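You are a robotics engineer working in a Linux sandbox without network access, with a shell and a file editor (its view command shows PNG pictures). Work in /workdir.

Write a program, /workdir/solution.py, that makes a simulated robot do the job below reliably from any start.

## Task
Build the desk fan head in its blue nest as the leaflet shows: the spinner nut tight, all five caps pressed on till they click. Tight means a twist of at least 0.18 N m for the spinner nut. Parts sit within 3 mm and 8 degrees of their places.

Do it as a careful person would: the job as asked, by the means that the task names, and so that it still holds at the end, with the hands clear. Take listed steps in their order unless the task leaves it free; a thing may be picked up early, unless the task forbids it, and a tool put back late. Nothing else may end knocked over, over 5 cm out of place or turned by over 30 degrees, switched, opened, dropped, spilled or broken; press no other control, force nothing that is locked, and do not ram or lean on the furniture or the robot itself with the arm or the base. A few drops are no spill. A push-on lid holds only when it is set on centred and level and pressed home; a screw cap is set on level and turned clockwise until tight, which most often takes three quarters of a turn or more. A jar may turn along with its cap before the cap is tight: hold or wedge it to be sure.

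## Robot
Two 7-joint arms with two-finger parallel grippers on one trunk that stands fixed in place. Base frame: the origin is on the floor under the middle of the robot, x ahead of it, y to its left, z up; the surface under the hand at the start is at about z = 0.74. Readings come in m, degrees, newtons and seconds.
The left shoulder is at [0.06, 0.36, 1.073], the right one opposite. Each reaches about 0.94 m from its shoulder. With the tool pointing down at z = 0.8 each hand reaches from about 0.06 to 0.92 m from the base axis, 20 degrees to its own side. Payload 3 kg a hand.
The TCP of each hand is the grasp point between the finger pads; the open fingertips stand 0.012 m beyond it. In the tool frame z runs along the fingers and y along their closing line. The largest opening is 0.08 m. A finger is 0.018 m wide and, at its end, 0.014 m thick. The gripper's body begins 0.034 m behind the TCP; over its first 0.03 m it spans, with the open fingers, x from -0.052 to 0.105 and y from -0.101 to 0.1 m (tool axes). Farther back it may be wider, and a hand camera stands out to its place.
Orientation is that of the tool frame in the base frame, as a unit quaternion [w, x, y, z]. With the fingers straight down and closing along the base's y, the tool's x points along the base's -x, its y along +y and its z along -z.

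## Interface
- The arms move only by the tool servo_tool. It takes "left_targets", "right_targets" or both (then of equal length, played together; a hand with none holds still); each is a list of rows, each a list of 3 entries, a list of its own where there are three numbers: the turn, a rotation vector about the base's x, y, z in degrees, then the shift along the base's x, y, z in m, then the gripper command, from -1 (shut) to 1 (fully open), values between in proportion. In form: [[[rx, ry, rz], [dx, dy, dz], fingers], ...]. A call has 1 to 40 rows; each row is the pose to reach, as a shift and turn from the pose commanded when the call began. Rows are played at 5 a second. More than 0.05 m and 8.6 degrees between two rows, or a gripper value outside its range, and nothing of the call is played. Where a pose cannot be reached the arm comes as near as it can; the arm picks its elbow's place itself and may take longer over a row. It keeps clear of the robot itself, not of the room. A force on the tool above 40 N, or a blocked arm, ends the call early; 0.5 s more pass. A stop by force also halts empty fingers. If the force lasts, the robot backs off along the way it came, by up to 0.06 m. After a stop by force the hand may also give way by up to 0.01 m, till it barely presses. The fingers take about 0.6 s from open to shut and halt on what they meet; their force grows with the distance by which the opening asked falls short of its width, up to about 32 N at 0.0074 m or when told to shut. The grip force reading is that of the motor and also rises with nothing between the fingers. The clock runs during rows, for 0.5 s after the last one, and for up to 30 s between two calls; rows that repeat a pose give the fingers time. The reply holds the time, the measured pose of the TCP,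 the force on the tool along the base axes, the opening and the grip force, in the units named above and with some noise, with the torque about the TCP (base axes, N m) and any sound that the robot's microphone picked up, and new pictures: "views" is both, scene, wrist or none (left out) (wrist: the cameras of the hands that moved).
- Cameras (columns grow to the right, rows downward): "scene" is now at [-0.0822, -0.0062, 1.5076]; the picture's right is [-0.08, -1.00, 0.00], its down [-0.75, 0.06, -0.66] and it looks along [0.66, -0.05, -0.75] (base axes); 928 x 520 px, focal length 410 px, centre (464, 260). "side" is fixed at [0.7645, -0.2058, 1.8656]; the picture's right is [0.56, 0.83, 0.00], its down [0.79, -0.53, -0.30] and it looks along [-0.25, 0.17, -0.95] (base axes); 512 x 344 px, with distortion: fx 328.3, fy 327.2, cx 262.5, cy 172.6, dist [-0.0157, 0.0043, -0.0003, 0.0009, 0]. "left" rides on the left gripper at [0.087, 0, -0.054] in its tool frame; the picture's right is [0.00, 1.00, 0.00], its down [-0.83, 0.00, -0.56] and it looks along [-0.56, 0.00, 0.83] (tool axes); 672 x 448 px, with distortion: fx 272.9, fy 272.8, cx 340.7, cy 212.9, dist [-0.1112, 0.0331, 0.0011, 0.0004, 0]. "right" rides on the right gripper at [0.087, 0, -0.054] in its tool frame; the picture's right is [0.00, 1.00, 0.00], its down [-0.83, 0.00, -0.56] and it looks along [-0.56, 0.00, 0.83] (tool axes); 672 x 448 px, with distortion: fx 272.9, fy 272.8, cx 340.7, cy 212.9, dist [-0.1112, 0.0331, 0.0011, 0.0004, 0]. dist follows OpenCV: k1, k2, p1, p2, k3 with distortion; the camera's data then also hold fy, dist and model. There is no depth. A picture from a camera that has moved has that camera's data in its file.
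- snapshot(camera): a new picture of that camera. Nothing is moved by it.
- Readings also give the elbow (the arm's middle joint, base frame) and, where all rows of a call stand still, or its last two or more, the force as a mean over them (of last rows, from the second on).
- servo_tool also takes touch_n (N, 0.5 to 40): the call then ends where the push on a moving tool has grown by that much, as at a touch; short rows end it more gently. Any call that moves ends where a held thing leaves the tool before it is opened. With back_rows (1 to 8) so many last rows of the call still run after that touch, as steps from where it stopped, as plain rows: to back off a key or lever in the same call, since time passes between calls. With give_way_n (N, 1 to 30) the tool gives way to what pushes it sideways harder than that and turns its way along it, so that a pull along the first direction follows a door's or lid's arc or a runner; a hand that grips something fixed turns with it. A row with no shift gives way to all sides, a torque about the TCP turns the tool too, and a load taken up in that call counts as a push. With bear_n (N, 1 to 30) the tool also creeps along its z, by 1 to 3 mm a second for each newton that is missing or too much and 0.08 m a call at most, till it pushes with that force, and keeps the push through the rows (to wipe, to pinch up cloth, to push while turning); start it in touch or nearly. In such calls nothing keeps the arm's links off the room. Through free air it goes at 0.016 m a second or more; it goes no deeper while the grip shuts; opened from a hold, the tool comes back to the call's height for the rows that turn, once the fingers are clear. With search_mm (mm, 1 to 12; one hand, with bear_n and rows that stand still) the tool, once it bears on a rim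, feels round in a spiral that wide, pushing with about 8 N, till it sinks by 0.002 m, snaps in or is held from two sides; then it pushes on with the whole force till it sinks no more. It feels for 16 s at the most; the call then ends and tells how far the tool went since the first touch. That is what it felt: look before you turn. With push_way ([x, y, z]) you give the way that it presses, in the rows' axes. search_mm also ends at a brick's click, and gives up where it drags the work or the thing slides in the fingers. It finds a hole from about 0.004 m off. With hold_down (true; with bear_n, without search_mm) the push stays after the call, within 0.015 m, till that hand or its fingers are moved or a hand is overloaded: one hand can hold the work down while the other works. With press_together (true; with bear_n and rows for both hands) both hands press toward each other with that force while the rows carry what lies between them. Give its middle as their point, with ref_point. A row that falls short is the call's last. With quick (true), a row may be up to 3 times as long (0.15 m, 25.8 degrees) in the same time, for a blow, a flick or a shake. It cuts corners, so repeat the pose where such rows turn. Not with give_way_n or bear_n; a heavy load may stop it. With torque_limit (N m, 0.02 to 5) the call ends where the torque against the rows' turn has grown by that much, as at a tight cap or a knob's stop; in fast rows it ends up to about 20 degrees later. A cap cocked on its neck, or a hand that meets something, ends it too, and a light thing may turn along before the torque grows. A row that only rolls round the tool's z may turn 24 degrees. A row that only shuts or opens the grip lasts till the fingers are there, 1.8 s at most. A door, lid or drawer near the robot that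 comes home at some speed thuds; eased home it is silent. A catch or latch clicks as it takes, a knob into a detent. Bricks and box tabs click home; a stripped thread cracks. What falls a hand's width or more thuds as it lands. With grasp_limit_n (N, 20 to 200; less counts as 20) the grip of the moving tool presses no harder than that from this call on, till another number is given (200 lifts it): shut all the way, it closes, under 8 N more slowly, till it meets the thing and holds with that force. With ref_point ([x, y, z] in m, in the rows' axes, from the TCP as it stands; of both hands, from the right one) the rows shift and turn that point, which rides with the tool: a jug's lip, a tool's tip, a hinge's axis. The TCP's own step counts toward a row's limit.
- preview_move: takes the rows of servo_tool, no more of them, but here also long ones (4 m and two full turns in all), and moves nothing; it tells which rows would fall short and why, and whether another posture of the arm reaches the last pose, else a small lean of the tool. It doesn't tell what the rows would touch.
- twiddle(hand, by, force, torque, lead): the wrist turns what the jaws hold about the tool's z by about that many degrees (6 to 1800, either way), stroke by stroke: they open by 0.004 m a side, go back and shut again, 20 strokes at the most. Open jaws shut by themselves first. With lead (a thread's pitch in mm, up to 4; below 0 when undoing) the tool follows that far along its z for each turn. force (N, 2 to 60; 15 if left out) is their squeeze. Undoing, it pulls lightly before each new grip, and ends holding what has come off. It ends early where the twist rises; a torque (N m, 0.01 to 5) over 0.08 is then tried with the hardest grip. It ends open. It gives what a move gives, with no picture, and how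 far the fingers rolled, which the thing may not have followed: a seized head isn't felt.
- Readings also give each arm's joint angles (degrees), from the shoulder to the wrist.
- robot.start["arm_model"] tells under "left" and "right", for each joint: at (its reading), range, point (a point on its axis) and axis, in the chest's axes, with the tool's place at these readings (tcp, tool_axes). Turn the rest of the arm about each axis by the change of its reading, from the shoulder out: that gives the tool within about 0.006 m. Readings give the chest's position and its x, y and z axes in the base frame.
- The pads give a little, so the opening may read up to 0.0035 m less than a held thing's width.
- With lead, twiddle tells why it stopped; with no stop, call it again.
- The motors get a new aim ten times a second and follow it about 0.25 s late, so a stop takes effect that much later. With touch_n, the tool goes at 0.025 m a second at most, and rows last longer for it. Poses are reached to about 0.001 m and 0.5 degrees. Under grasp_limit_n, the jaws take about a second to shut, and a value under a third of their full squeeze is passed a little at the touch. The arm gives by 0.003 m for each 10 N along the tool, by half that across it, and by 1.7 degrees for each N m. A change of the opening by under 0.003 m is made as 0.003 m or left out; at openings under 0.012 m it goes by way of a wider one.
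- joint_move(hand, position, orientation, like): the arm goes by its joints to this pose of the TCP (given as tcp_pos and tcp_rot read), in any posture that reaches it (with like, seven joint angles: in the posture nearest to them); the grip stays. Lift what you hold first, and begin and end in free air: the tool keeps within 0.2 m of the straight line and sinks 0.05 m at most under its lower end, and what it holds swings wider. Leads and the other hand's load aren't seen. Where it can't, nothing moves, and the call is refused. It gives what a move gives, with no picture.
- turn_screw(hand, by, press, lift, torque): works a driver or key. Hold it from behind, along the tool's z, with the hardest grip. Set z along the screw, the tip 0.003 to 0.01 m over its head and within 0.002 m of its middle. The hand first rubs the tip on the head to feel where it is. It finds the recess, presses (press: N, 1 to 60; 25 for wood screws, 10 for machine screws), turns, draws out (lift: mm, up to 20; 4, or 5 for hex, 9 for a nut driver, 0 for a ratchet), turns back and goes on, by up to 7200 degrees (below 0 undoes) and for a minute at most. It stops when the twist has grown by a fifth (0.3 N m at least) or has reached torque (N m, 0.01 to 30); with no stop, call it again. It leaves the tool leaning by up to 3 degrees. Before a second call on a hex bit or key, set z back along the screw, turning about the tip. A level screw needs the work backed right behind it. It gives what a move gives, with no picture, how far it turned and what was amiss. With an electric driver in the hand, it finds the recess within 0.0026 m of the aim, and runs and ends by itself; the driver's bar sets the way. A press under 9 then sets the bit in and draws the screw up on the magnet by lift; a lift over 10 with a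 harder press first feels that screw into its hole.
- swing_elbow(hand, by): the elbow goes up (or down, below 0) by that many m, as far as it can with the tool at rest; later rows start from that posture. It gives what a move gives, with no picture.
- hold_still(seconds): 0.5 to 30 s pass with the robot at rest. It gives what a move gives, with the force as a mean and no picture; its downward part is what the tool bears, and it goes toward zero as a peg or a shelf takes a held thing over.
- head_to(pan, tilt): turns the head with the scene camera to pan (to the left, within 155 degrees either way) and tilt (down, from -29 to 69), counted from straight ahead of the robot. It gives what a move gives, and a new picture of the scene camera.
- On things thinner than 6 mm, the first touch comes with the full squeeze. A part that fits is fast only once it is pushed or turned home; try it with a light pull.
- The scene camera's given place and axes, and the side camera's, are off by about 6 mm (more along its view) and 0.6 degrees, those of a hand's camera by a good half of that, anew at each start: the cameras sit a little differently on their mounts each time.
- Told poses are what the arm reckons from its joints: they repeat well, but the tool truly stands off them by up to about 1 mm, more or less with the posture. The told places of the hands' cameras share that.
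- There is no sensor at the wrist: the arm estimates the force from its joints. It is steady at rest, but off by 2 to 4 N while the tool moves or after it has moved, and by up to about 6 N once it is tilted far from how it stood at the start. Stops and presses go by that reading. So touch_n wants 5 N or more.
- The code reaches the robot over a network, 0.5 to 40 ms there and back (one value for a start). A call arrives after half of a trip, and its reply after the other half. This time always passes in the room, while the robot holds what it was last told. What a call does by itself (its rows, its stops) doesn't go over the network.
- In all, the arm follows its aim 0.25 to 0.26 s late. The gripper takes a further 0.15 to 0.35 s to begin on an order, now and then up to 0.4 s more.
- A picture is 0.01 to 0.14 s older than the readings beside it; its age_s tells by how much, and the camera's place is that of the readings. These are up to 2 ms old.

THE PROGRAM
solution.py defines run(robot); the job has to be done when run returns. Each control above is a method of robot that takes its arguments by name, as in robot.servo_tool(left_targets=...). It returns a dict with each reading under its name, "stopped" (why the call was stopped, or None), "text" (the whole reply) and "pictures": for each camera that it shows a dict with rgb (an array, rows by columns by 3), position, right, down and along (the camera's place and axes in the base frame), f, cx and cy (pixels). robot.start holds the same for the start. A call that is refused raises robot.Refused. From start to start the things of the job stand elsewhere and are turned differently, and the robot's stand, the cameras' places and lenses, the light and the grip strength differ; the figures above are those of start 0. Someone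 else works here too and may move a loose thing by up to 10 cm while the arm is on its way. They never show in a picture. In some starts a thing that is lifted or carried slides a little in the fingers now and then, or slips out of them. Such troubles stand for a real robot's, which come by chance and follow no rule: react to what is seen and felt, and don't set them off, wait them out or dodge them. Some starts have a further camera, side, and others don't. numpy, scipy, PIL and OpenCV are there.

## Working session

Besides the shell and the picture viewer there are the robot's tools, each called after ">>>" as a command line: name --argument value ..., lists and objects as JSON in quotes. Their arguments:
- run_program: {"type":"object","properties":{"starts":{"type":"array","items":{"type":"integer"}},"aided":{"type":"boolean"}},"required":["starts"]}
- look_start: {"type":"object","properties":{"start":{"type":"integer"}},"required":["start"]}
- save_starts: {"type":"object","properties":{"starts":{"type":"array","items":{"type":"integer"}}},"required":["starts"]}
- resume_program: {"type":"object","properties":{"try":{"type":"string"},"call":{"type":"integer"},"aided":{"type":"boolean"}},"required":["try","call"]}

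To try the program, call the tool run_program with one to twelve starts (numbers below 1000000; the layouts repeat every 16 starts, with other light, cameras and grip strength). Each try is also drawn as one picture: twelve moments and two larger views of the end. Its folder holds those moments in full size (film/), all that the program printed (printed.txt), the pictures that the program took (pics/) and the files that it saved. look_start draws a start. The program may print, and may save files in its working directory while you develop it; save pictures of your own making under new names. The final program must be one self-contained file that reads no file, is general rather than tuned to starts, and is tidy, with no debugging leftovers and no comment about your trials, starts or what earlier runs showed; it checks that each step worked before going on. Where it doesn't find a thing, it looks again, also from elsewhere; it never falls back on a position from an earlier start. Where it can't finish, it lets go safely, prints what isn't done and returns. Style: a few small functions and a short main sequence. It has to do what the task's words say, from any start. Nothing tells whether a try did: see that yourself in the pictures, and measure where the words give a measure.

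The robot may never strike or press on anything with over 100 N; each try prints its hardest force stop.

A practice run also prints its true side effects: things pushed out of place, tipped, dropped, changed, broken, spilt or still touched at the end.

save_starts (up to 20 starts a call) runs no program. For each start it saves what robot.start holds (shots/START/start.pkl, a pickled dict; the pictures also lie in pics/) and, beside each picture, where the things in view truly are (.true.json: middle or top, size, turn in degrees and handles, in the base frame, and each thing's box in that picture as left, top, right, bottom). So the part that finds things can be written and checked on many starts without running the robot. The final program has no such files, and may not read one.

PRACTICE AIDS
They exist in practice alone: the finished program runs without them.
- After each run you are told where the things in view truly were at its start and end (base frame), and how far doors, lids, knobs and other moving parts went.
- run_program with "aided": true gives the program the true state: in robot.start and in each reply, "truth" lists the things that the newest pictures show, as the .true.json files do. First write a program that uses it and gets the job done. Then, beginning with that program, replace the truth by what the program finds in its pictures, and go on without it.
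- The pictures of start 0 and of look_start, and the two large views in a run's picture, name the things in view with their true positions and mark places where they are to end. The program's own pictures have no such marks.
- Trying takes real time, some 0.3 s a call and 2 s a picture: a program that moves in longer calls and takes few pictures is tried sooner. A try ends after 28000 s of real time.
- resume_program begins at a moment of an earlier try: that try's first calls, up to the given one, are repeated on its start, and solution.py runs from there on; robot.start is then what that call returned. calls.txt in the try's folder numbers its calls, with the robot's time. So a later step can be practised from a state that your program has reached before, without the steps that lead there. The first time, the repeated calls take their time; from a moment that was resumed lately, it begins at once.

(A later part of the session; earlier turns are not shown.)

```bash
cd /workdir; cat src/70* src/74*
```

```text
# ---------------------------------------------------------------- finding things

def band(x, y, inner, outer):
    return (np.hypot(x, y) >= inner) & (np.hypot(x, y) < outer)


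def lugs(x, y, radius):
    return band(np.abs(x) - STUDS[0, 0], np.abs(y) - STUDS[0, 1], 0, radius)


def rim_sign(x, y):
    return band(x, y, 80, 85) | lugs(x, y, 7), band(x, y, 88, 95) & ~lugs(x, y, 11)


def hub_sign(x, y):
    holes = band(x, y, 0, 5) | band(x, y, 16, 22) & (np.abs(wrap(np.degrees(np.arctan2(y, x)), 60)) < 13)
    return holes, band(x, y, 0, 25) & ~holes


def rack_sign(x, y):
    plate = (np.abs(x) < 35) & (np.abs(y) < 168)
    return plate, (np.abs(x) < 60) & (np.abs(y) < 193) & ~plate


def leaflet_sign(x, y):
    sheet = (np.abs(x - 12) < 12) & (np.abs(y) < 212)
    return sheet, (np.abs(x + 3) < 27) & (np.abs(y) < 240) & ~sheet


def round_sign(hole, radius):
    return lambda x, y: (band(x, y, hole + 0.5 * bool(hole), radius), band(x, y, 0, hole - 1) | band(x, y, radius + 5, radius + 8))


# For each kind as seen from above: its colour, the height (mm) at which it shows, a function that gives the areas with and
# without that colour, the grid's cell (mm) and the turns to try.
SIGNS = {
    "back": (dark, 72, rim_sign, 2, range(-45, 45, 3)),
    "leaflet": (cream, 4, leaflet_sign, 4, range(-30, 31, 2)),
    "rack": (cream, 10, rack_sign, 3, range(-90, 90, 3)),
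    "ring": (YELLOW, 28, rim_sign, 2, range(-45, 45, 3)),
    "guard": (dark, 3, rim_sign, 2, range(-45, 45, 3)),
    "disc": (ORANGE, 9, round_sign(4.6, 24), 1.5, [0]),
    "hub": (dark, 12, hub_sign, 1.5, range(-30, 30, 6)),
    "nut": (dark, 14, round_sign(0, 14), 1.5, [0]),
    "spacer": (white, 9, round_sign(6, 12), 1.5, [0]),
    "centre cap": (YELLOW, 9, round_sign(0, 17), 1.5, [0]),
    "stud cap": (RED, 12, round_sign(0, 7), 1.5, [0]),
    "blade": (ORANGE, 12, lambda x, y: (band(x, y, 0, 20), None), 3, [0]),
}


def shade(view, screens, grow=7):
    """1 where any of these shapes is in the picture, else 0."""
    mask = np.zeros(view.rgb.shape[:2], np.float32)
    for shape, frame in screens:
        mask[silhouette(view, shape, frame)] = 1
    return cv2.dilate(mask, np.ones((grow, grow)))


def screens_of(things, kinds):
    return [(BULKS[thing.kind], thing.frame) for thing in things if thing.kind in kinds]


def raised(things):
    """The shapes of the things that stand high enough to hide the bench behind them."""
    return [(BULKS[thing.kind], thing.frame) for thing in things if thing.kind == "back" or thing.frame[2, 3] > TABLE + 50 * MM]


def top_view(views, area, height, cell, things=(), blank=()):
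    """The area as seen from straight above, sharp at that height, with the bench at grey 128: places, colours and cover.

    The blank shapes and what no view shows come out as plain bench.
    """
    ticks = [np.arange(low, high, cell * MM) for low, high in area]
    places = np.stack([*np.meshgrid(*ticks, indexing="ij"), np.full([len(axis) for axis in ticks], TABLE + height * MM)], -1)
    colours, cover = 128e-12, 1e-12
    for view in views:
        pixels = view.project(places)
        free = (1 - shade(view, view.screens + screens_of(things, ["leaflet"]))) * (1 - 0.999 * shade(view, raised(things) + screens_of(things, ["guard"])))
        weight = unit(view.camera[:3, 3] - places)[..., 2] ** 14 * view.inside(pixels, 2) * sample(free, pixels)
        if (weight > 1e-4).any():
            picture = sample(view.rgb, pixels)
            picture *= 128 / np.median(picture[weight > 1e-4][:, 1])
            picture += (128 - picture) * sample(shade(view, blank, 5), pixels)[..., None]
            colours, cover = colours + picture * weight[..., None], cover + weight
    return places, np.broadcast_to(colours / np.expand_dims(cover, -1), places.shape), cover


def candidates(kind, views, area, things, count):
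    """The likeliest poses of a kind of thing in the area, with their scores, away from the known things."""
    colour, height, sign, cell, yaws = SIGNS[kind]
    wider = np.array(area) + np.array([-1, 1]) * (0.1 if len(yaws) > 10 else 0.03)
    places, picture, _ = top_view(views, wider, height, cell, things, raised(things) + screens_of(things, ["disc", "blade"] * (kind == "blade")))
    ticks = np.arange(-(252 // cell), 252 // cell + 1) * cell
    grid = np.stack([*np.meshgrid(ticks, ticks, indexing="ij"), np.zeros((len(ticks),) * 2)], -1)
    scores, shown = [], np.float32(colour(picture))
    for yaw in yaws:
        on, off = sign(*np.moveaxis(carry(turn("z", -yaw), grid), -1, 0)[:2])
        kernel = on / on.sum() - (0 if off is None else off / off.sum())
        trim = int(min(np.flatnonzero(kernel.any(axis))[0] for axis in (0, 1))) - 1
        scores.append(cv2.filter2D(shown, -1, kernel[trim:-trim, trim:-trim], borderType=cv2.BORDER_CONSTANT))
    best = np.max(scores, 0)
    allowed = ((places[..., :2] >= np.array(area)[:, 0]) & (places[..., :2] <= np.array(area)[:, 1])).all(-1)
    peaks = np.argwhere(allowed & (best > 0.08) & (best == cv2.dilate(best, np.ones((11, 11)))))
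    low = cloud_of(thing for thing in things if kind != "blade" or thing.kind == "leaflet")
    low = low[low[:, 2] < TABLE + 45 * MM, :2]
    peaks = [(i, j) for i, j in sorted(peaks.tolist(), key=lambda peak: -best[tuple(peak)])[:60]
             if np.linalg.norm(low - places[i, j, :2], axis=1).min() > 5 * MM][:count]
    return [(shift(*places[i, j, :2], TABLE) @ turn("z", yaws[np.argmax([score[i, j] for score in scores])]), best[i, j]) for i, j in peaks]


def best_views(views, place, things=(), count=3):
    """The views that show this place most steeply and freely."""
    around = place + circle(20 * MM, 0, 6)

    def worth(view):
        eye, seen = view.camera[:3, 3], view.inside(view.project(around), 6)
        for shape, frame in view.screens + screens_of(things, ["back", "leaflet"]):
            seen &= ~shape.hides(carry(inverse(frame), eye), carry(inverse(frame), around))
        return (seen.mean() + 0.05 * view.inside(view.project(place))) * unit(eye - place)[2] ** 2

    ranked = sorted(((worth(view), index) for index, view in enumerate(views)), reverse=True)[:count]
    return [views[index] for value, index in ranked if value > 0.3 * ranked[0][0]]


def refine(thing, views, things):
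    """Fits a thing that lies on the bench to the views; gives its pose and how well they agree."""
    views = best_views(views, thing.middle(), things)
    freedom = {"blade": (3, 3, 3, 6, 6, 6), "rack": (3, 3, 1, 0, 0, 1), "back": (4, 4, 5, 0, 0, 3)}
    freedom = freedom.get(thing.kind, (4, 4, 0.7, 0, 0, 3 * (len(SIGNS[thing.kind][4]) > 1)))
    near = [other for other in things if other is not thing and (other.kind == "rack" or np.linalg.norm(other.middle() - thing.middle()) < 0.08)]
    return locate(views, SHAPES[thing.kind], thing.frame, freedom, screens_of(near, set(SHAPES) - {"back"}))


def search_blade(views, place, things):
    """The pose in which a blade near this place covers the most orange."""
    place, points = place + [0, 0, 12 * MM], CLOUDS["blade"]
    patches = [Patch(view, place, ORANGE, view.screens + screens_of(things, ["rack"]), ignore=shade(view, screens_of(things, ["blade", "disc"]), 3))
               for view in best_views(views, place, things)]
    resting = [turn("z", yaw) @ rest for yaw in range(0, 360, 15) for rest in (LYING, np.eye(4))]
    seeds = np.concatenate([resting * 4, poses(np.zeros((1200, 3)), Rotation.random(1200, 0).as_rotvec(degrees=True))]) @ shift(*-BLADE_MIDDLE)
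    random = np.random.default_rng(0)
    seeds[:, :2, 3] += place[:2] + random.normal(size=(len(seeds), 2)) * 4 * MM
    seeds[:, 2, 3] += TABLE - carry(seeds, points[::9])[..., 2].min(1) + (random.random(len(seeds)) < 0.35) * 10 * MM

    def score(frames):
        sunk = np.maximum(TABLE - carry(frames, points[::9])[..., 2].min(1) - MM, 0) / MM
        return sum(patch.score(points, frames) for patch in patches) / max(len(patches), 1) - 30 * sunk

    return evolve(score, seeds, BLADE_MIDDLE, np.array([3, 3, 3, 10, 10, 10]))[0]


def find(kind, views, area, things):
    """One more thing of this kind in the area, besides the known things, or None."""
    found = []
    for frame, score in candidates(kind, views, area, things, 4):
        if kind == "leaflet":
            return Thing(kind, frame) if score > 0.3 else None
        if kind == "blade":
            frame = search_blade(views, frame[:3, 3], things)
        for guess in [frame, frame @ turn("z", 180)][:1 + (kind == "rack")]:
            fitted, agreement = refine(Thing(kind, guess), views, things)
            log('   cand', kind, show(fitted), round(score, 2), round(agreement, 2))  # dev
            found += [(agreement + score, Thing(kind, fitted))] * int(agreement > 0.35)
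        if found and (kind == "blade" or score > 0.5 and agreement > 0.6):
            break
    return max(found, key=lambda entry: entry[0])[1] if found else None


def bench_area(views, back):
    """The limits in x and y of the grey top round the fan."""
    centre = back.frame[:2, 3]
    places, picture, cover = top_view(views, ((centre[0] - 0.4, centre[0] + 0.2), (centre[1] - 0.8, centre[1] + 0.8)), 0, 5)
    picture = cv2.blur(picture, (3, 3))
    tint = np.abs(2 * picture[..., 1] - picture[..., 0] - picture[..., 2]) / (picture[..., 1] + 1)
    grey = np.where((tint < 0.045) & (picture[..., 1] > 85), 1.0, -1.0) * (cover > 1e-6)
    rows, columns = np.cumsum(grey[:, 70:-70].mean(1)), np.cumsum(grey[50:].mean(0))
    return (places[rows[:60].argmin(), 0, 0], centre[0] + 0.3), (places[0, columns[:130].argmin(), 1], places[0, 190 + columns[190:].argmax(), 1])


# ---------------------------------------------------------------- grips

# Boxes round the hand, as limits in x, y and z of the tool frame; those of a finger are counted from its pad's face.
FINGER_BOXES = np.array([[(-9.2, 9.2), (0, 14.5), (-7, 12.4)], [(-10, 10), (7, 21), (-14, -4.5)], [(-12, 12), (10, 28), (-36, -12)]]) * MM
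BODY_BOXES = np.array([[(-25, 25), (-102, 102), (-110, -34)], [(-32, 32), (-88, 88), (-155, -60)], [(-52, 0), (-17, 17), (-79, -43)],
                       [(77, 108), (-15, 15), (-82, -47)], [(30, 80), (-8, 8), (-100, -66)], [(-44, 44), (-44, 44), (-290, -109)]]) * MM

# How often a part repeats round its axis, its width in the fingers, the height of the TCP on it, the height of its seat
# over the bench and how far above that it is let go (all in mm), and the steepest lean of the tool that sets it in well.
Part = namedtuple("Part", "symmetry width grasp seat drop lean")
PARTS = {
    "back": Part(1, 7.7, 100.0, 0.0, 0, 8),
    "spacer": Part(24, 24.0, 13.7, 58.4, 12, 24),
    "hub": Part(6, 52.6, 15.5, 67.3, 0, 24),
    "blade": Part(1, 11.7, 14.5, 79.3, 0, 0),
    "disc": Part(24, 48.6, 14.6, 92.8, 0, 24),
    "nut": Part(24, 28.8, 16.8, 102.5, 8, 0),
    "ring": Part(4, 4.0, 31.0, 74.3, 8, 32),
    "guard": Part(4, 36.0, 35.5, 104.0, 0, 32),
    "stud cap": Part(24, 14.0, 17.0, 108.2, 5.8, 24),
    "centre cap": Part(24, 34.0, 14.5, 135.7, 3.7, 16),
}

# tool is the tool's pose on the part as it lies, held its pose on the part once the fingers are shut (None if not known).
Grip = namedtuple("Grip", "tool held width opening cost")


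def fingertips(tool, opening):
    """The height of the fingers' lowest corner over the bench."""
    return tool[2, 3] - TABLE - np.abs(tool[2, :3]) @ [9.2 * MM, opening / 2 + 14.5 * MM, 12.4 * MM]


def skyline(points):
    """The highest of the points in each small cell of the bench."""
    points = points[np.argsort(-points[:, 2])]
    return points[np.unique(np.floor(points[:, :2] / (2 * MM)) @ [1, 1e4], return_index=True)[1]]


def box_gap(tool, boxes, points):
    """The gap between the points and boxes in the tool frame, on their way straight down to the tool's pose."""
    axes = tool[:3, :3].T
    normals = np.r_[axes, np.cross(axes, (0, 0, 1))]
    normals = np.r_[normals, -normals]
    normals = unit(normals[(np.linalg.norm(normals, axis=1) > 0.05) & (normals[:, 2] < 0.02)])
    middles, halves = carry(tool, boxes.mean(2)), np.ptp(boxes, axis=2) / 2
    extents = halves @ np.abs(axes) + 15 * MM
    low, high = (middles - extents).min(0), (middles + extents).max(0)
    points = points[(points[:, 2] > low[2]) & (np.abs(points[:, :2] - (low + high)[:2] / 2) < (high - low)[:2] / 2).all(1)]
    faces = middles @ normals.T + halves @ np.abs(normals @ axes.T).T
    return ((normals @ points.T)[:, None] - faces.T[..., None]).max(0).min(initial=15 * MM), low[2] + 15 * MM - TABLE


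def room(tool, width, opening, points):
    """The gap between the hand and the points or the bench; gaps to the hand's body count for less than those to the fingers."""
    finger = FINGER_BOXES + [(0, 0), (width / 2, opening / 2), (0, 0)]
    gap, height = box_gap(tool, np.r_[finger, -finger * [[-1], [1], [-1]]], points)
    return min(gap, 0.5 * min(box_gap(tool, BODY_BOXES, points))) if height > -2 * MM else -1.0


def wrist_room(chain, joints, points):
    """For each posture, the gap between the points and the links behind the hand."""
    _, places, axes = chain.forward(joints)
    forearm = unit(places[:, 3] - places[:, 5])
    balls = np.stack([places[:, 5] + side * axes[:, 5] + back * forearm for side in (0, 0.08) for back in (0, 0.1, 0.2)], 1)
    points = points[points[:, 2] > TABLE + 50 * MM][::4]
    offsets = balls[:, :, None] - points
    offsets[..., 2] = np.maximum(offsets[..., 2], 0)
    return np.linalg.norm(offsets, axis=3).min((1, 2), initial=1) - 58 * MM


def spins(kind):
    return [turn("z", yaw) for yaw in np.arange(0, 360, 360 / PARTS[kind].symmetry)]


def part_grips(thing, leans, offsets=((0, 0),)):
    """Grips across a round part, or across the ring's wall between two lugs; offsets shift the hand along and up (mm)."""
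    part = PARTS[thing.kind]
    places = [turn("z", yaw) for yaw in range(0, 360 // part.symmetry, 15)]
    if thing.kind == "ring":
        places = [turn("z", yaw) @ shift(x=82.6 * MM) @ turn("z", side) for yaw in range(-30, 31, 12) for side in (-90, 90)]
    grips = []
    for place, lean, (x, z), gap in itertools.product(places, leans, offsets, (5, 2.5)[:1 + (len(places) == 1)]):
        tool = downward(lean=lean)
        tool = place @ shift(x * MM, 0, (part.grasp + z - 12.4 + np.abs(tool[2, :3]) @ [9.2, 0, 12.4]) * MM) @ tool
        grips.append(Grip(tool, tool, part.width * MM, (part.width + 2 * gap) * MM, 0.7 * abs(lean / 12) ** 1.5 + 0.4 * (5 - gap + abs(x) + z)))
    return grips


def setting_grips(thing):
    steepest = PARTS[thing.kind].lean
    return part_grips(thing, range(-steepest, steepest + 1, 8))


def root_grips(blade):
    """Grips on the outer half of an upright blade's root, which leave room for its neighbours in the hub."""
    places = [(shift(9 * MM, 0, height * MM) @ downward(yaw), yaw / 180 + (height - 14.5) / 4) for height in (14.5, 17.5, 20.5) for yaw in (0, 180)]
    return [Grip(tool, tool, 11.7 * MM, 20 * MM, cost) for tool, cost in places if tilt(blade.frame) < 20]


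def face_up(frame):
    """1 for a blade that lies so that it can be stood up, -1 for one that lies on its other face."""
    return frame[..., 2, :3] @ LYING[2, :3]


def upright(blade):
    """The pose of a lying blade once it has been stood on its peg."""
    return shift(*blade.frame[:2, 3], TABLE + 10.2 * MM) @ turn("z", heading(blade.frame)) @ shift(2 * MM, 2 * MM)


def upending_grips(blade, points):
    """Grips that turn a lying blade upright as they shut on its root."""
    crowded = cKDTree(points).query(carry(upright(blade) @ shift(x=-2 * MM), CLOUDS["blade"]))[0].min() < 2 * MM
    if crowded or face_up(blade.frame) < np.cos(np.radians(13)) or blade.frame[2, 3] > TABLE + 14 * MM:
        return []
    return [Grip(inverse(blade.frame) @ upright(blade) @ shift(5 * MM, 0, 4 * MM) @ downward(yaw), shift(5 * MM, 0, 11 * MM) @ downward(yaw),
                 11.7 * MM, 32 * MM, yaw / 90) for yaw in (0, 180)]


def pinching_grips(blade):
    """Grips that pinch a blade however it lies; to turn one over, the fingers should point from its root toward its tip."""
    cloud, grips, overturned = blade.cloud(), [], face_up(blade.frame) < -0.3
    leans = (-48, -42, *range(-36, 37, 12), 42, 48)
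    for x, depth, yaw, lean in itertools.product((0, 4, 14, 24, 38), (5, 9), range(0, 360, 15), leans):
        tool = shift(*carry(blade.frame, np.array([x, 0, 4 + x / 10]) * MM)) @ downward(heading(blade.frame) + yaw, lean) @ shift(z=-depth * MM)
        tool[2, 3] += max(1.2 * MM - fingertips(tool, 0), 0)
        local = carry(inverse(tool), cloud)
        strip = local[(np.abs(local[:, 0]) < 11 * MM) & (local[:, 2] < 14 * MM) & (local[:, 2] > -10 * MM)]
        pad = strip[(np.abs(strip[:, 0]) < 8 * MM) & (strip[:, 2] < 11.5 * MM) & (strip[:, 2] > -4 * MM)]
        if len(pad) < 30:
            continue
        low, high = pad[pad[:, 1] < pad[:, 1].min() + MM].mean(0), pad[pad[:, 1] > pad[:, 1].max() - MM].mean(0)
        width, extent = np.ptp(pad[:, 1]), np.ptp(strip[:, 1])
        skew, at_root = np.hypot(*(high - low)[::2]) / width, x < 10 and yaw % 180 == 0
        if at_root or skew < 0.35 and extent < width + 3 * MM:
            tool = inverse(blade.frame) @ tool @ shift(y=strip[:, 1].min() + extent / 2)
            doubt = (not at_root) * (1 + 3 * skew + (extent - width) / (3 * MM)) + (depth - 5) / 5
            cost = 15 * (0.75 - tool[0, 2]) + 4 * doubt if overturned else (lean / 24) ** 2 + doubt
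            grips.append(Grip(tool, None, width, extent + 7 * MM, cost))
    return grips


def any_grips(thing):
    """Grips that will do for moving a thing aside."""
    if thing.kind == "blade":
        return pinching_grips(thing)
    if thing.kind == "back":
        return setting_grips(thing)
    return part_grips(thing, range(-42, 43, 6), ((0, 0), (-5, 0), (5, 0), (0, 3))[:1 if thing.kind == "ring" else 4])
```

```bash
cd /workdir; cat src/76* src/78* src/80*
```

```text
# ---------------------------------------------------------------- planning

# Where a part is to go: the thing that takes it, its seats in that thing's frame, and how far above a seat it is let go.
Goal = namedtuple("Goal", "base seats drop")
Way = namedtuple("Way", "cost arm thing frame grip joints")
AWKWARD = 6


def aloft(tool, height=TRAVEL):
    return shift(z=max(height - tool[2, 3], 0)) @ tool


def hover_height(kind, seat):
    """How far above its seat a part is clear of all that stands round it."""
    top = TABLE + (128 if seat[2, 3] > TABLE + 40 * MM else 58) * MM
    return max(top - seat[2, 3] - CLOUDS[kind][:, 2].min(), 20 * MM)


def rate(arm, tools, grips, points):
    """What it costs to bring the open hand straight down to each pose, and the joints that do it."""
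    tools, points = np.reshape(tools, (-1, 4, 4)), skyline(points)
    joints, reached = arm.chain.solve(tools)
    gaps = np.array([room(tool, grip.width, grip.opening, points) if ok else -1 for tool, grip, ok in zip(tools, grips, reached)])
    costs, chosen = np.full(len(tools), np.inf), np.flatnonzero(gaps > 0.8 * MM)
    for some in np.array_split(chosen, len(chosen) // 200 + 1) if len(chosen) else ():
        posture, reached = arm.chain.solve([aloft(tool) for tool in tools[some]], joints[some])
        gap = np.minimum(gaps[some], 0.3 * wrist_room(arm.chain, joints[some], points))
        costs[some] = np.where(reached & (gap > 0.8 * MM), 3 * ramp(gap, 6 * MM, 0) ** 2, np.inf)
        costs[some] += arm.chain.strain(joints[some]) + 0.3 * arm.chain.strain(posture)
    return costs, joints


def rate_seats(arm, goal, grips, points):
    """The costs and joints for setting a part in each of the goal's seats (columns) with each grip (rows)."""
    seats = [goal.base.frame @ seat @ shift(z=goal.drop) for seat in goal.seats]
    costs, joints = rate(arm, [seat @ grip.held for grip in grips for seat in seats],
                         [grip._replace(opening=grip.width + 5 * MM) for grip in grips for _ in seats], points)
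    return costs.reshape(len(grips), -1), joints.reshape(len(grips), -1, 7)


def best_way(bench, thing, grips, goal=None, like=None):
    """The cheapest way to take a thing so that it can go into the goal, or None; like is a way to stay close to."""
    if not grips or goal and not goal.seats:
        return None
    points, ways = bench.cloud(without=thing), []
    frames, rows = zip(*[(thing.frame @ spin, row) for row in range(len(grips)) for spin in spins(thing.kind)])
    tools = [frame @ grips[row].tool for frame, row in zip(frames, rows)]
    for arm in [like.arm] if like else bench.arms:
        costs, joints = rate(arm, tools, [grips[row] for row in rows], points)
        costs += np.array([grips[row].cost for row in rows]) + bench.whims(len(rows))
        if like:
            costs += np.array([apart(tool, like.frame @ like.grip.tool) for tool in tools]) @ [100, 0.2]
        usable = sorted({row for row, cost in zip(rows, costs) if np.isfinite(cost)})
        if goal and usable:
            setting = np.full(len(grips), np.inf)
            setting[usable] = rate_seats(arm, goal, [grips[row] for row in usable], points)[0].min(1)
            costs += setting[list(rows)]
        best = costs.argmin()
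        ways += [Way(costs[best], arm, thing, frames[best], grips[rows[best]], joints[best])] * int(np.isfinite(costs[best]))
    return min(ways, key=lambda way: way.cost, default=None)


def fan_goal(bench, kind):
    """The free seats for this kind of part on the fan."""
    part = PARTS[kind]
    base = bench.built({"back": "nest", "blade": "hub", "stud cap": "guard", "centre cap": "guard"}.get(kind, "back"))[0]
    places = [shift(z=(part.seat - (PARTS[base.kind].seat if base.kind in PARTS else 0)) * MM) @ turn("z", 30 * (kind == "hub"))]
    if kind in ("blade", "stud cap"):
        places = HUB_POCKETS if kind == "blade" else [shift(*stud * MM) @ places[0] for stud in STUDS]
    free = [place for place in places if all(apart(base.frame @ place, other.frame)[0] > 8 * MM for other in bench.built(kind))]
    return Goal(base, [place @ spin for place in free for spin in spins(kind)], part.drop * MM)


def rack_goal(bench, blade):
    """The rack's pockets into which a blade can be lowered."""
    rack = bench.built("rack")[0]
    tree = cKDTree(cloud_of(thing for thing in bench.loose if thing is not blade))
    free = [pocket for pocket in RACK_POCKETS if apart(rack.frame @ pocket, blade.frame)[0] > 8 * MM
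            and tree.query(carry(rack.frame @ pocket @ np.array([shift(z=z * MM) for z in (0, 10, 20, 30)]), CLOUDS["blade"]))[0].min() > 4 * MM]
    return Goal(rack, free, 5.5 * MM)


def handy_pockets(bench, goal):
    """Those of the rack goal's pockets from which an arm can take a blade to the hub."""
    blades = [Thing("blade", goal.base.frame @ pocket) for pocket in goal.seats]
    return goal._replace(seats=[pocket for pocket, blade in zip(goal.seats, blades)
                                if best_way(bench, blade, root_grips(blade), fan_goal(bench, "blade"))])


def choices(bench, kind):
    """Lists of things, each with a function that gives its grips and a goal (None: a free spot), the most direct first."""
    things, goal = [thing for thing in bench.loose if thing.kind == kind], fan_goal(bench, kind)
    if kind == "blade":
        yield [(blade, root_grips, goal) for blade in things]
        rack = handy_pockets(bench, rack_goal(bench, Thing(kind, pose())))
        yield [(blade, root_grips, rack) for blade in things]
        yield [(blade, lambda lying: upending_grips(lying, bench.cloud(without=lying)), rack) for blade in things]
    else:
        yield [(thing, setting_grips, goal) for thing in things]
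    yield [(thing, any_grips, None) for thing in things]
    tree = cKDTree(cloud_of(things))
    yield [(other, any_grips, None) for other in bench.loose if other.kind != kind and tree.query(other.cloud())[0].min() < 25 * MM]


def next_move(bench, kind):
    """The next move toward having a part of this kind on the fan: a way, the function that gave its grip, and a goal."""
    for choice in choices(bench, kind):
        moves = [(best_way(bench, thing, grips(thing), goal), grips, goal) for thing, grips, goal in choice]
        moves = [move for move in moves if move[0]]
        if moves:
            return min(moves, key=lambda move: move[0].cost)
    raise Failed(f"no {kind} can be taken")


def stranded(bench):
    """The loose parts that will be hard to get at once the fan stands complete in its nest."""
    trial, nest = copy.copy(bench), bench.built("nest")[0].frame
    trial.fan, trial.loose, trial.setbacks = [Thing(kind, nest @ shift(z=PARTS[kind].seat * MM)) for kind in ("back", "ring", "guard")], [], 0
    near = [thing for thing in bench.loose if thing.kind != "back" and np.linalg.norm((thing.middle() - nest[:3, 3])[:2]) < 0.17]
    return [thing for thing in near if not (way := best_way(trial, thing, any_grips(thing))) or way.cost > AWKWARD]


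def free_spots(bench, kind):
    """Places on the bench with room for a part, and how unhandy each is."""
    grid = np.array(list(itertools.product(*(np.arange(low + 50 * MM, high - 50 * MM, 15 * MM) for low, high in bench.area))))
    radius = np.linalg.norm((CLOUDS[kind] - CLOUDS[kind].mean(0))[:, :2], axis=1).max()
    gap = np.minimum(cKDTree(bench.cloud()[:, :2]).query(grid)[0], grid[:, 0] - bench.area[0][0]) - radius
    reaches = np.array([np.linalg.norm(grid - arm.chain.shoulder[:2], axis=1) for arm in bench.arms])
    fan = bench.built("nest")[0].frame[:2, 3]
    builder = np.argmin([np.linalg.norm(fan - arm.chain.shoulder[:2]) for arm in bench.arms])
    costs = (4 * ramp(gap, 0.05, 0) + 4 * ramp(np.linalg.norm(grid - fan, axis=1) - radius, 0.24, 0.1) + bench.whims(len(grid))
             + 30 * np.maximum((reaches.min(0) if kind == "blade" else reaches[builder] - radius / 2) - 0.74, 0))
    return grid[gap > 8 * MM], costs[gap > 8 * MM]


def laid_down(arm, attitude, opening):
    """The tool's pose in this attitude with its load's middle at the origin, as low over the bench as load and hand allow."""
    cloud = carry(attitude, arm.load.cloud())
    tool = shift(*-cloud.mean(0)[:2], TABLE - cloud[:, 2].min() + 3 * MM * (arm.load.kind == "blade")) @ attitude
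    return shift(z=max(0.8 * MM - fingertips(tool, opening), 8 * MM - box_gap(tool, BODY_BOXES, np.zeros((0, 3)))[1], 0)) @ tool


def resting_attitudes(arm, opening):
    """Tool poses that lay the load down at the origin, with their costs: a blade is to fall face up, other parts stay level."""
    if arm.load.kind != "blade":
        return [(0, laid_down(arm, pose(rotation=arm.load.frame[:3, :3].T), opening))]
    found = []
    for lean, roll in itertools.product(range(-48, 61, 6), range(-36, 37, 6)):
        tool = laid_down(arm, downward(0, lean, roll), opening)
        fall = carry(tool, arm.load.cloud())[:, 2].min() - TABLE
        cost = 25 * max(0.85 - face_up(tool @ arm.load.frame), 0) + (lean / 60) ** 2 + (roll / 40) ** 2 + (fall / (12 * MM)) ** 2
        found.append((cost, tool))
    return sorted(found, key=lambda entry: entry[0])[:16:4]


def resting_pose(bench, arm):
    """A tool pose, with its joints, in which the part in the hand just clears a free spot of the bench."""
    grip = Grip(None, None, arm.width, arm.width + 10 * MM, 0)
    spots, worth = free_spots(bench, arm.load.kind)
    worth += 30 * np.maximum(np.linalg.norm(spots - arm.chain.shoulder[:2], axis=1) - 0.76, 0) + np.linalg.norm(spots - arm.tool[:2, 3], axis=1)
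    yaws = range(0, 1 if arm.load.kind == "back" else 360, 30)
    options = [(worth[spot] + cost, shift(*spots[spot]) @ turn("z", yaw) @ tool)
               for spot, (cost, tool), yaw in itertools.product(np.argsort(worth)[:40:4], resting_attitudes(arm, grip.opening), yaws)]
    if options:
        extra, tools = zip(*options)
        costs, joints = rate(arm, tools, [grip] * len(tools), bench.cloud())
        best = (costs + extra).argmin()
        if np.isfinite(costs[best]):
            return tools[best], joints[best]
    raise Failed(f"there is no free spot for the {arm.load.kind}")


# ---------------------------------------------------------------- the bench

class Bench:
    """The arms and all that is known about the bench: its fixtures, the fan as far as it is built, and the loose parts."""

    def __init__(self, robot):
        self.arms = [Arm(robot, side) for side in ("left", "right")]
        self.fixtures, self.fan, self.loose, self.area = [], [], [], None
        self.setbacks, self.random = 0, np.random.default_rng(0)

    def built(self, kind):
        return [thing for thing in self.fixtures + self.fan if thing.kind == kind]

    def things(self, without=None):
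        return [thing for thing in self.fixtures + self.fan + self.loose if thing is not without]

    def cloud(self, without=None):
        return cloud_of(self.things(without))

    def adjust(self, base, frame):
        """Corrects where a thing is, along with what has been built on it."""
        change = frame @ inverse(base.frame)
        for thing in self.fan[self.fan.index(base):] if base in self.fan else [base]:
            thing.frame = change @ thing.frame

    def whims(self, count):
        """Random costs that make a new try differ from one that failed."""
        return self.random.random(count) * 0.7 * min(self.setbacks, 4)


# ---------------------------------------------------------------- moving about

def expect(condition, trouble):
    if not condition:
        raise Failed(trouble)


def check_load(arm):
    """Makes sure that the fingers still have their part."""
    if arm.load and arm.width < 0.5 * arm.load.width:
        kind, arm.load = arm.load.kind, None
        raise Failed(f"the {kind} has slipped out of the fingers")


def arrive(arm, target):
    check_load(arm)
    distance, angle = apart(arm.tool, target)
    expect(distance < 4 * MM and angle < 3, f"the {arm.side} hand did not get where it was to go")


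def lower(arm, target, speed=0.025, touch=10):
    """Feels its way down to the target, on past stops that were no touch; tells how far above the target it ends."""
    for _ in range(6):
        height = arm.tool[2, 3]
        if arm.line(target, speed, rest=1, touch_n=touch) or height - arm.tool[2, 3] < 0.7 * MM or arm.tool[2, 3] < target[2, 3] + 0.3 * MM:
            break
    return arm.tool[2, 3] - target[2, 3]


def rise(bench, arm):
    """Takes the hand up into the free air, drawing its load out from under the fan first."""
    if arm.tool[2, 3] > TRAVEL - 10 * MM:
        return
    arm.line(shift(z=15 * MM) @ arm.aim, 0.04)
    for back in bench.built("back") if arm.load else ():
        points = carry(arm.tool, arm.load.cloud()) - back.frame[:3, 3]
        overlap = 104 * MM - np.linalg.norm(points[:, :2], axis=1).min()
        if overlap > 0 and points[:, 2].min() < 50 * MM and np.linalg.norm(points[:, :2].mean(0)) > 60 * MM:
            arm.line(shift(*unit(points[:, :2].mean(0)) * overlap) @ arm.aim, 0.025, touch_n=10)
    arm.line(aloft(arm.aim), 0.15)
    check_load(arm)


def park(bench, arm):
    tool = shift(0.3, np.copysign(0.6, arm.chain.shoulder[1]), 1.05) @ downward()
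    if apart(arm.tool, tool)[0] > 10 * MM:
        rise(bench, arm)
        arm.swing(tool, arm.chain.solve(tool)[0])


def travel(bench, arm, target, joints):
    """Brings the hand down to the target from straight above."""
    for other in bench.arms:
        if other is not arm:
            park(bench, other)
    rise(bench, arm)
    arm.swing(aloft(target), arm.chain.solve(aloft(target), joints)[0])
    arrive(arm, aloft(target))
    if target[2, 3] < TRAVEL:
        arm.line(aloft(target, TABLE + 0.19), 0.1)
        lower(arm, target)
        arrive(arm, target)


def passable(bench, arm, target):
    """Whether hand and load can go straight to the target."""
    tools, points = np.array([between(arm.aim, target, share) for share in np.linspace(0.2, 1, 5)]), bench.cloud()
    if arm.load and cKDTree(points).query(carry(tools, arm.load.cloud()[::3]))[0].min() < 6 * MM:
        return False
    joints, reached = arm.chain.solve(tools, arm.joints)
    points = skyline(points)
    return (reached.all() and wrist_room(arm.chain, joints, points).min() > 10 * MM
            and min(room(tool, arm.width, arm.width, points) for tool in tools) > 4 * MM)


def look_round(bench, arm):
    """Views from both sides of where the hand hovers, and last from there."""
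    hover, views = arm.aim, []
    across = hover[:3, 1]
    along = unit(np.cross(across, (0, 0, -1)))
    for side in (-1, 1):
        steps = [(-60, 40), (-35, 30), (0, 40), (40, 40), (-50 * side, 0), (-25 * side, -20)]
        places = (shift(*(x * along + side * y * across) * MM + (0, 0, z * MM)) @ hover for x, y in steps for z in (10, 40))
        place = next((place for place in places if passable(bench, arm, place)), None)
        if place is not None:
            arm.line(place, 0.12, rest=1)
            views.append(arm.look())
            arm.line(hover, 0.12, rest=1)
    arrive(arm, hover)
    return views + [arm.look()]


# ---------------------------------------------------------------- surveying the bench

def calibrate(bench, arm):
    """Finds out how the camera sits on the hand."""
    for x in (0.4, 0.46, 0.52):
        tool = shift(x, np.copysign(0.9 - x, arm.chain.shoulder[1]), 1.05) @ downward()
        arm.swing(tool, arm.chain.solve(tool)[0])
        views = []
        for width in (0.02, 0.05, 0.08):
            arm.open(width, 6)
            views.append(arm.look())
        mount, agreement = mount_from_fingers(views)
        log('mount', arm.side, show(mount), round(agreement, 2))  # dev
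        if agreement > 0.7:
            arm.mount = mount
            break
    park(bench, arm)


def scan(bench, arm):
    """Views from above of this arm's side of the bench, with the bench's top made a neutral grey."""
    row, views = (0.38, 0.12) if arm.side == "left" else (-0.54, -0.32, -0.1), []
    for x, y, lean in [(0.52, y, -20) for y in row] + [(0.78, y, -34) for y in row[::-1]]:
        x, y = np.array([x, y]) + bench.random.uniform(-0.03, 0.03, 2) * (bench.setbacks > 0)
        tools = [shift(x - back, y, 1.02) @ downward(180 + yaw, lean) for back in (0, 0.05) for yaw in (0, -15, 15, -30, 30)]
        joints, reached = arm.chain.solve(tools)
        if reached.any():
            travel(bench, arm, tools[reached.argmax()], joints[reached.argmax()])
            views.append(arm.look())
    places = np.stack([*np.meshgrid(np.linspace(0.55, 0.85, 20), np.linspace(-0.5, 0.35, 50)), np.full((50, 20), TABLE)], -1)
    gains = 128 / np.median(np.concatenate([sample(view.rgb, view.project(places))[view.inside(view.project(places))] for view in views]), 0)
    arm.gains = arm.gains * gains
    for view in views:
        view.rgb *= gains
    return views


def survey(bench):
    """Looks the whole bench over and finds its fixtures and all parts that are not yet on the fan."""
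    views = [view for arm in bench.arms for view in scan(bench, arm)]
    keep('survey', views)  # dev
    if not bench.fixtures:
        back = find("back", views, ((0.4, 1.0), (-0.5, 0.4)), [])
        expect(back, "the fan's back is not to be seen")
        back.frame[2, 3] = TABLE
        bench.fixtures, bench.fan, bench.area = [Thing("nest", back.frame)], [back], bench_area(views, back)
    bench.fixtures, bench.loose, area = bench.built("nest"), [], np.array(bench.area) + (-0.01, 0.01)
    behind = ((bench.fixtures[0].frame[0, 3] + 0.12, 1.3), area[1])
    for kind in ("leaflet", "rack"):
        bench.fixtures += filter(None, [find(kind, views, behind if kind == "leaflet" else area, bench.things())])
    expect(bench.built("rack"), "the blades' rack is not to be seen")
    for kind in ("back", "ring", "guard", "disc", "hub", "nut", "spacer", "centre cap", "stud cap", "blade"):
        for _ in range(COUNTS[kind] - len(bench.built(kind))):
            bench.loose += filter(None, [find(kind, views, area, bench.things())])
    log('survey', [(t.kind, mm(t.frame[:3, 3], 0)) for t in bench.things()])  # dev
```

```bash
cd /workdir; cat src/85* src/90*
```

```text
# ---------------------------------------------------------------- handling parts

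def fit_load(arm, view, guesses, freedom=(1, 0.3, 0.7, 0.5, 2, 0.5)):
    """Fits the part in the hand to a view, starting from each of the guesses; tells how well the view agrees."""
    kind = arm.load.kind
    frame, agreement = max((locate([view], SHAPES[kind], view.tool @ guess, freedom, pivot=view.tool, reaches=(5, 3, 2, 2)) for guess in guesses),
                           key=lambda result: result[1])
    log('  load', kind, show(inverse(arm.load.frame) @ inverse(view.tool) @ frame), round(agreement, 2), 'w', mm(arm.width), 'tcp', show(inverse(frame) @ view.tool)); keep('load', kind, [view], frame)  # dev
    arm.load.frame = inverse(view.tool) @ frame
    return agreement


def find_root(arm):
    """Finds a blade in fingers that have just shut on the sides of its root and so turned it square to them."""
    view, held = arm.look(), arm.load.frame
    axis = np.cross(held[:3, 1], (0, np.sign(held[1, 1]), 0))
    square = turn(axis, np.degrees(np.arcsin(np.linalg.norm(axis)))) @ held
    root = view.tool @ pose(carry(held, BLADE_ROOT) * (1, 0, 1), square[:3, :3])
    frames = np.array([shift(*root[:2, 0] * x * MM) @ root @ turn("y", pitch) @ shift(*-BLADE_ROOT)
                       for x in range(-10, 23, 2) for pitch in range(-24, 25, 4)])
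    frames[:, 2, 3] += np.maximum(TABLE - carry(frames, CLOUDS["blade"])[..., 2].min(1), 0)
    scores = Patch(view, view.tool[:3, 3], ORANGE, view.screens, 1.9 * MM).score(CLOUDS["blade"], frames)
    fit_load(arm, view, inverse(view.tool) @ frames[np.argsort(-scores)[:5]], (3, 0.3, 1, 0.7, 4, 0.7))


def close_up(bench, way):
    """Hovers over the thing to be taken and measures it, and the parts round it, from close by."""
    arm, thing, tool = way.arm, way.thing, way.frame @ way.grip.tool
    arm.open(way.grip.opening, 1)
    travel(bench, arm, shift(z=45 * MM) @ tool, way.joints)
    views = look_round(bench, arm)
    frame, agreement = refine(thing, views, bench.things())
    latest = refine(Thing(thing.kind, frame), views[-1:], bench.things(without=thing))[1]
    log('  see', thing.kind, show(inverse(thing.frame) @ frame), round(agreement, 2), round(latest, 2), len(views), show(frame)); keep('see', thing.kind, views, frame)  # dev
    expect(min(agreement, 1.5 * latest) > 0.35, f"the {thing.kind} is not where it was")
    thing.frame = frame
    for other in bench.loose:
        if other is not thing and np.linalg.norm(other.middle() - tool[:3, 3]) < 0.07:
            frame, agreement = refine(other, views, bench.things())
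            log('    near', other.kind, show(inverse(other.frame) @ frame), round(agreement, 2))  # dev
            other.frame = frame if agreement > 0.45 else other.frame


def reach_for(bench, way):
    """Lowers the open fingers round the thing."""
    arm, tool = way.arm, way.frame @ way.grip.tool
    arm.open(way.grip.opening, 3)
    hover = shift(z=45 * MM) @ tool
    if apart(arm.aim, hover)[1] < 20:
        arm.line(hover, 0.05)
    else:
        travel(bench, arm, hover, way.joints)
    expect(lower(arm, tool, touch=7) < 2.5 * MM, f"the fingers met something beside the {way.thing.kind}")


def shut_on(arm, kind, frame, widths):
    """Shuts the fingers on a part that lies at this pose; if they end between these widths, it is the arm's load."""
    arm.open(0, 8)
    log('  shut', mm(arm.width), mm(widths))  # dev
    expect(widths[0] < arm.width < widths[1], f"the fingers did not get hold of the {kind}")
    arm.load = Thing(kind, inverse(arm.tool) @ frame)
    arm.load.width = arm.width


def stand_up(arm, lying, held):
    """Shuts the fingers on a lying blade's root, which stands it on its peg, and then shifts them to hold it as wanted."""
    shut_on(arm, "blade", lying, ROOT_WIDTHS)
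    find_root(arm)
    blade, arm.load = arm.tool @ arm.load.frame, None
    along = (blade @ held - arm.tool)[:3, 3] @ arm.tool[:3, 0]
    arm.open(arm.width + 3.2 * MM)
    arm.line(shift(z=9.5 * MM) @ arm.aim @ shift(x=along), 0.02, rest=1)
    shut_on(arm, "blade", blade, ROOT_WIDTHS)
    find_root(arm)


def grasp(arm, kind, frame, grip):
    """Takes hold of the part between the open fingers and works out how it sits in them."""
    if grip.held is None:
        shut_on(arm, kind, frame, (0.4 * grip.width, grip.opening))
        if ROOT_WIDTHS[0] < arm.width < ROOT_WIDTHS[1] and abs(arm.load.frame[1, 0]) < 0.3:
            find_root(arm)
    elif grip.held is grip.tool:
        shut_on(arm, kind, frame, grip.width + np.array([-2.5, 2]) * MM)
        arm.load.frame = shift(y=-carry(arm.load.frame, grip.held[:3, 3])[1]) @ arm.load.frame
    else:
        stand_up(arm, frame, grip.held)


def take(bench, way, grips, goal):
    """Picks a thing up."""
    arm, thing = way.arm, way.thing
    log('TAKE', thing.kind, arm.side, round(way.cost, 1), getattr(grips, '__name__', ''), goal and goal.base.kind, show(way.frame @ way.grip.tool))  # dev
    close_up(bench, way)
    way = best_way(bench, thing, grips(thing), goal, like=way)
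    expect(way, f"the {thing.kind} cannot be taken as it lies")
    reach_for(bench, way)
    grasp(arm, thing.kind, way.frame, way.grip)
    bench.loose, bench.fan = ([other for other in things if other is not thing] for things in (bench.loose, bench.fan))
    rise(bench, arm)
    if way.grip.held is not None:
        fit_load(arm, arm.look(), [arm.load.frame])


def let_go(arm, gap=5 * MM):
    """Opens the fingers just enough and draws them up off the part; gives the part where it was let go."""
    thing = Thing(arm.load.kind, arm.tool @ arm.load.frame)
    arm.open(arm.load.width + gap, 5)
    arm.load = None
    arm.line(shift(z=12 * MM) @ arm.aim, 0.03)
    arm.line(shift(z=30 * MM) @ arm.aim, 0.08, rest=1)
    return thing


def put_down(bench, arm):
    """Sets the part in the hand on a free spot of the bench and sees how it has come to lie."""
    tool, joints = resting_pose(bench, arm)
    log('PUT', arm.load.kind, show(tool))  # dev
    travel(bench, arm, shift(z=50 * MM) @ tool, joints)
    short = lower(arm, shift(z=-1 * MM) @ tool, touch=6)
    log('  short', mm(short))  # dev
    expect(short < (12 if arm.load.kind == "blade" else 6) * MM, f"the spot for the {arm.load.kind} is not free")
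    thing = let_go(arm, 10 * MM)
    bench.loose.append(thing)
    views, middle = look_round(bench, arm), thing.middle()
    found = find(thing.kind, views, middle[:2, None] + (-0.06, 0.06), bench.things(without=thing))
    keep('put', thing.kind, views, found.frame if found else thing.frame)  # dev
    expect(found, f"the {thing.kind} is not where it was put")
    log('  lies', show(found.frame), 'let go at', show(thing.frame), round(face_up(thing.frame), 2), round(face_up(found.frame), 2))  # dev
    thing.frame = found.frame


def line_up(bench, arm, goal):
    """Brings the part in the hand over the handiest of the goal's seats and measures both; gives that seat."""
    kind, base = arm.load.kind, goal.base
    costs, joints = rate_seats(arm, goal, [Grip(None, inverse(arm.load.frame), arm.width, 0, 0)], bench.cloud())
    best = (costs[0] + bench.whims(len(goal.seats))).argmin()
    expect(np.isfinite(costs[0, best]), f"the {kind} cannot be set in as it is held")
    seat = goal.seats[best]
    travel(bench, arm, shift(z=hover_height(kind, base.frame @ seat)) @ base.frame @ seat @ inverse(arm.load.frame), joints[0, best])
    views, shape = look_round(bench, arm), SHAPES[base.kind].round_about(seat[:3, 3])
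    fit_load(arm, views[-1], [arm.load.frame])
    others = [(SHAPES[thing.kind], thing.frame) for thing in bench.things(without=base)
              if thing.kind != "nest" and np.linalg.norm(thing.middle() - arm.tool[:3, 3]) < 0.2]
    sightings = [(view, shape, view.screens + others + [(BULKS[kind], view.tool @ arm.load.frame)] * (kind != "guard")) for view in views]
    frame, agreement = fit(sightings, base.frame, (2, 2, 1, 0.3, 0.3, 3 if base.kind == "hub" else 1), pivot=base.frame @ shift(*seat[:3, 3] * (base.kind == "rack")))
    log('  base', base.kind, show(inverse(base.frame) @ frame), round(agreement, 2), len(views), round(costs[0, best], 1)); keep('base', base.kind, views, frame)  # dev
    expect(agreement > 0.25, f"the {base.kind} is not where it was")
    bench.adjust(base, frame)
    return frame @ seat


def sink(arm, seat, drop):
    """Lowers the part in the hand until it is no more than drop above its seat, feeling round for the hole if need be."""
    tool = shift(z=drop) @ seat @ inverse(arm.load.frame)
    arm.line(aloft(tool, arm.aim[2, 3]), 0.02, rest=1)
    short = lower(arm, shift(z=-1.5 * MM) @ tool, 0.01, 6) - 1.5 * MM
    log('  sink', mm(short), mm((arm.tool - tool)[:2, 3]))  # dev
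    if short > 3.5 * MM:
        arm.play([arm.aim] * 2, bear_n=8, search_mm=2.5, push_way=[0, 0, -1])
        short = lower(arm, shift(*(arm.tool - tool)[:2, 3], -1.5 * MM) @ tool, 0.01, 6) - 1.5 * MM
        log('  searched', mm(short), mm((arm.tool - tool)[:2, 3]))  # dev
    check_load(arm)
    return short < 3.5 * MM


def click(arm):
    """Presses a cap until it snaps home."""
    for force in (12, 16, 20, 24, 28):
        arm.play([arm.aim] * 8, bear_n=force, push_way=[0, 0, -1])
        if "snap" in arm.text or "click" in arm.text:
            log('  click', force, mm((arm.tool @ arm.load.frame)[2, 3] - TABLE))  # dev
            return True
    return False


def tighten(arm):
    """Turns the nut down its thread until it is tight."""
    for _ in range(8):
        arm.call(arm.robot.twiddle, hand=arm.side, by=720, force=30, torque=0.3, lead=1.25)
        if "rose to the torque asked for" in arm.text:
            log('  tight', mm((arm.tool @ arm.load.frame)[2, 3] - TABLE))  # dev
            return True
    return False


def set_in(bench, arm, goal):
    """Puts the part in the hand into one of the goal's seats, makes it fast and checks that it sits there."""
    kind = arm.load.kind
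    for attempt in range(3):
        seat = line_up(bench, arm, goal)
        if sink(arm, seat, goal.drop):
            break
    else:
        raise Failed(f"the {kind} does not go in")
    fast = tighten(arm) if kind == "nut" else click(arm) if kind.endswith("cap") else True
    thing = let_go(arm)
    view = arm.look()
    others = [(SHAPES[other.kind], other.frame) for other in bench.things() if np.linalg.norm(other.middle() - thing.middle()) < 0.12]
    frame, agreement = locate([view], SHAPES[kind], seat, (1, 1, 1, 2, 2, 2), others)
    log('  seated', kind, show(inverse(seat) @ frame), round(agreement, 2), fast); keep('seated', kind, [view], frame)  # dev
    thing.frame = frame if goal.base.kind == "rack" else seat
    (bench.loose if goal.base.kind == "rack" else bench.fan).append(thing)


# ---------------------------------------------------------------- the job

def move(bench, way, grips=any_grips, goal=None):
    """Takes a thing and puts it into the goal, or aside."""
    take(bench, way, grips, goal)
    if goal:
        set_in(bench, way.arm, goal)
    else:
        put_down(bench, way.arm)


def clear_surroundings(bench):
    """Moves aside what the fan would put out of reach; where even the bare back is in the way, it is lifted out for that."""
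    while len(bench.fan) < 2 and (things := stranded(bench)):
        ways = [best_way(bench, thing, any_grips(thing)) for thing in things]
        if bench.fan and not all(way and way.cost < AWKWARD for way in ways):
            ways = [best_way(bench, back, any_grips(back)) for back in bench.fan]
        expect(any(ways), f"the {things[0].kind} beside the nest cannot be taken")
        move(bench, min(filter(None, ways), key=lambda way: way.cost))


def missing(bench):
    return [kind for kind, count in COUNTS.items() for _ in range(count - len(bench.built(kind)))]


def build(bench):
    """Goes on with the job from however things are."""
    for arm in bench.arms:
        if arm.load:
            put_down(bench, arm)
    survey(bench)
    clear_surroundings(bench)
    moves = 0
    while missing(bench):
        wanted = missing(bench)
        move(bench, *next_move(bench, wanted[0]))
        moves += 1
        expect(moves < 8, f"no {wanted[0]} gets onto the fan")
        if missing(bench) != wanted:
            moves = bench.setbacks = 0


def run(robot):
    bench = Bench(robot)
    for arm in bench.arms:
        park(bench, arm)
    for arm in bench.arms:
        calibrate(bench, arm)
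    for _ in range(TRIES):
        try:
            build(bench)
            break
        except Failed as trouble:
            print(f"{trouble}; looking again")
            log('FAILED', trouble)  # dev
            bench.setbacks += 1
            for arm in bench.arms:
                if not arm.load and arm.fingers == -1:
                    arm.open(arm.width + 10 * MM)
    for arm in bench.arms:
        park(bench, arm)
    print("not done: " + ", ".join(missing(bench)) if missing(bench) else "the fan head is built")
```

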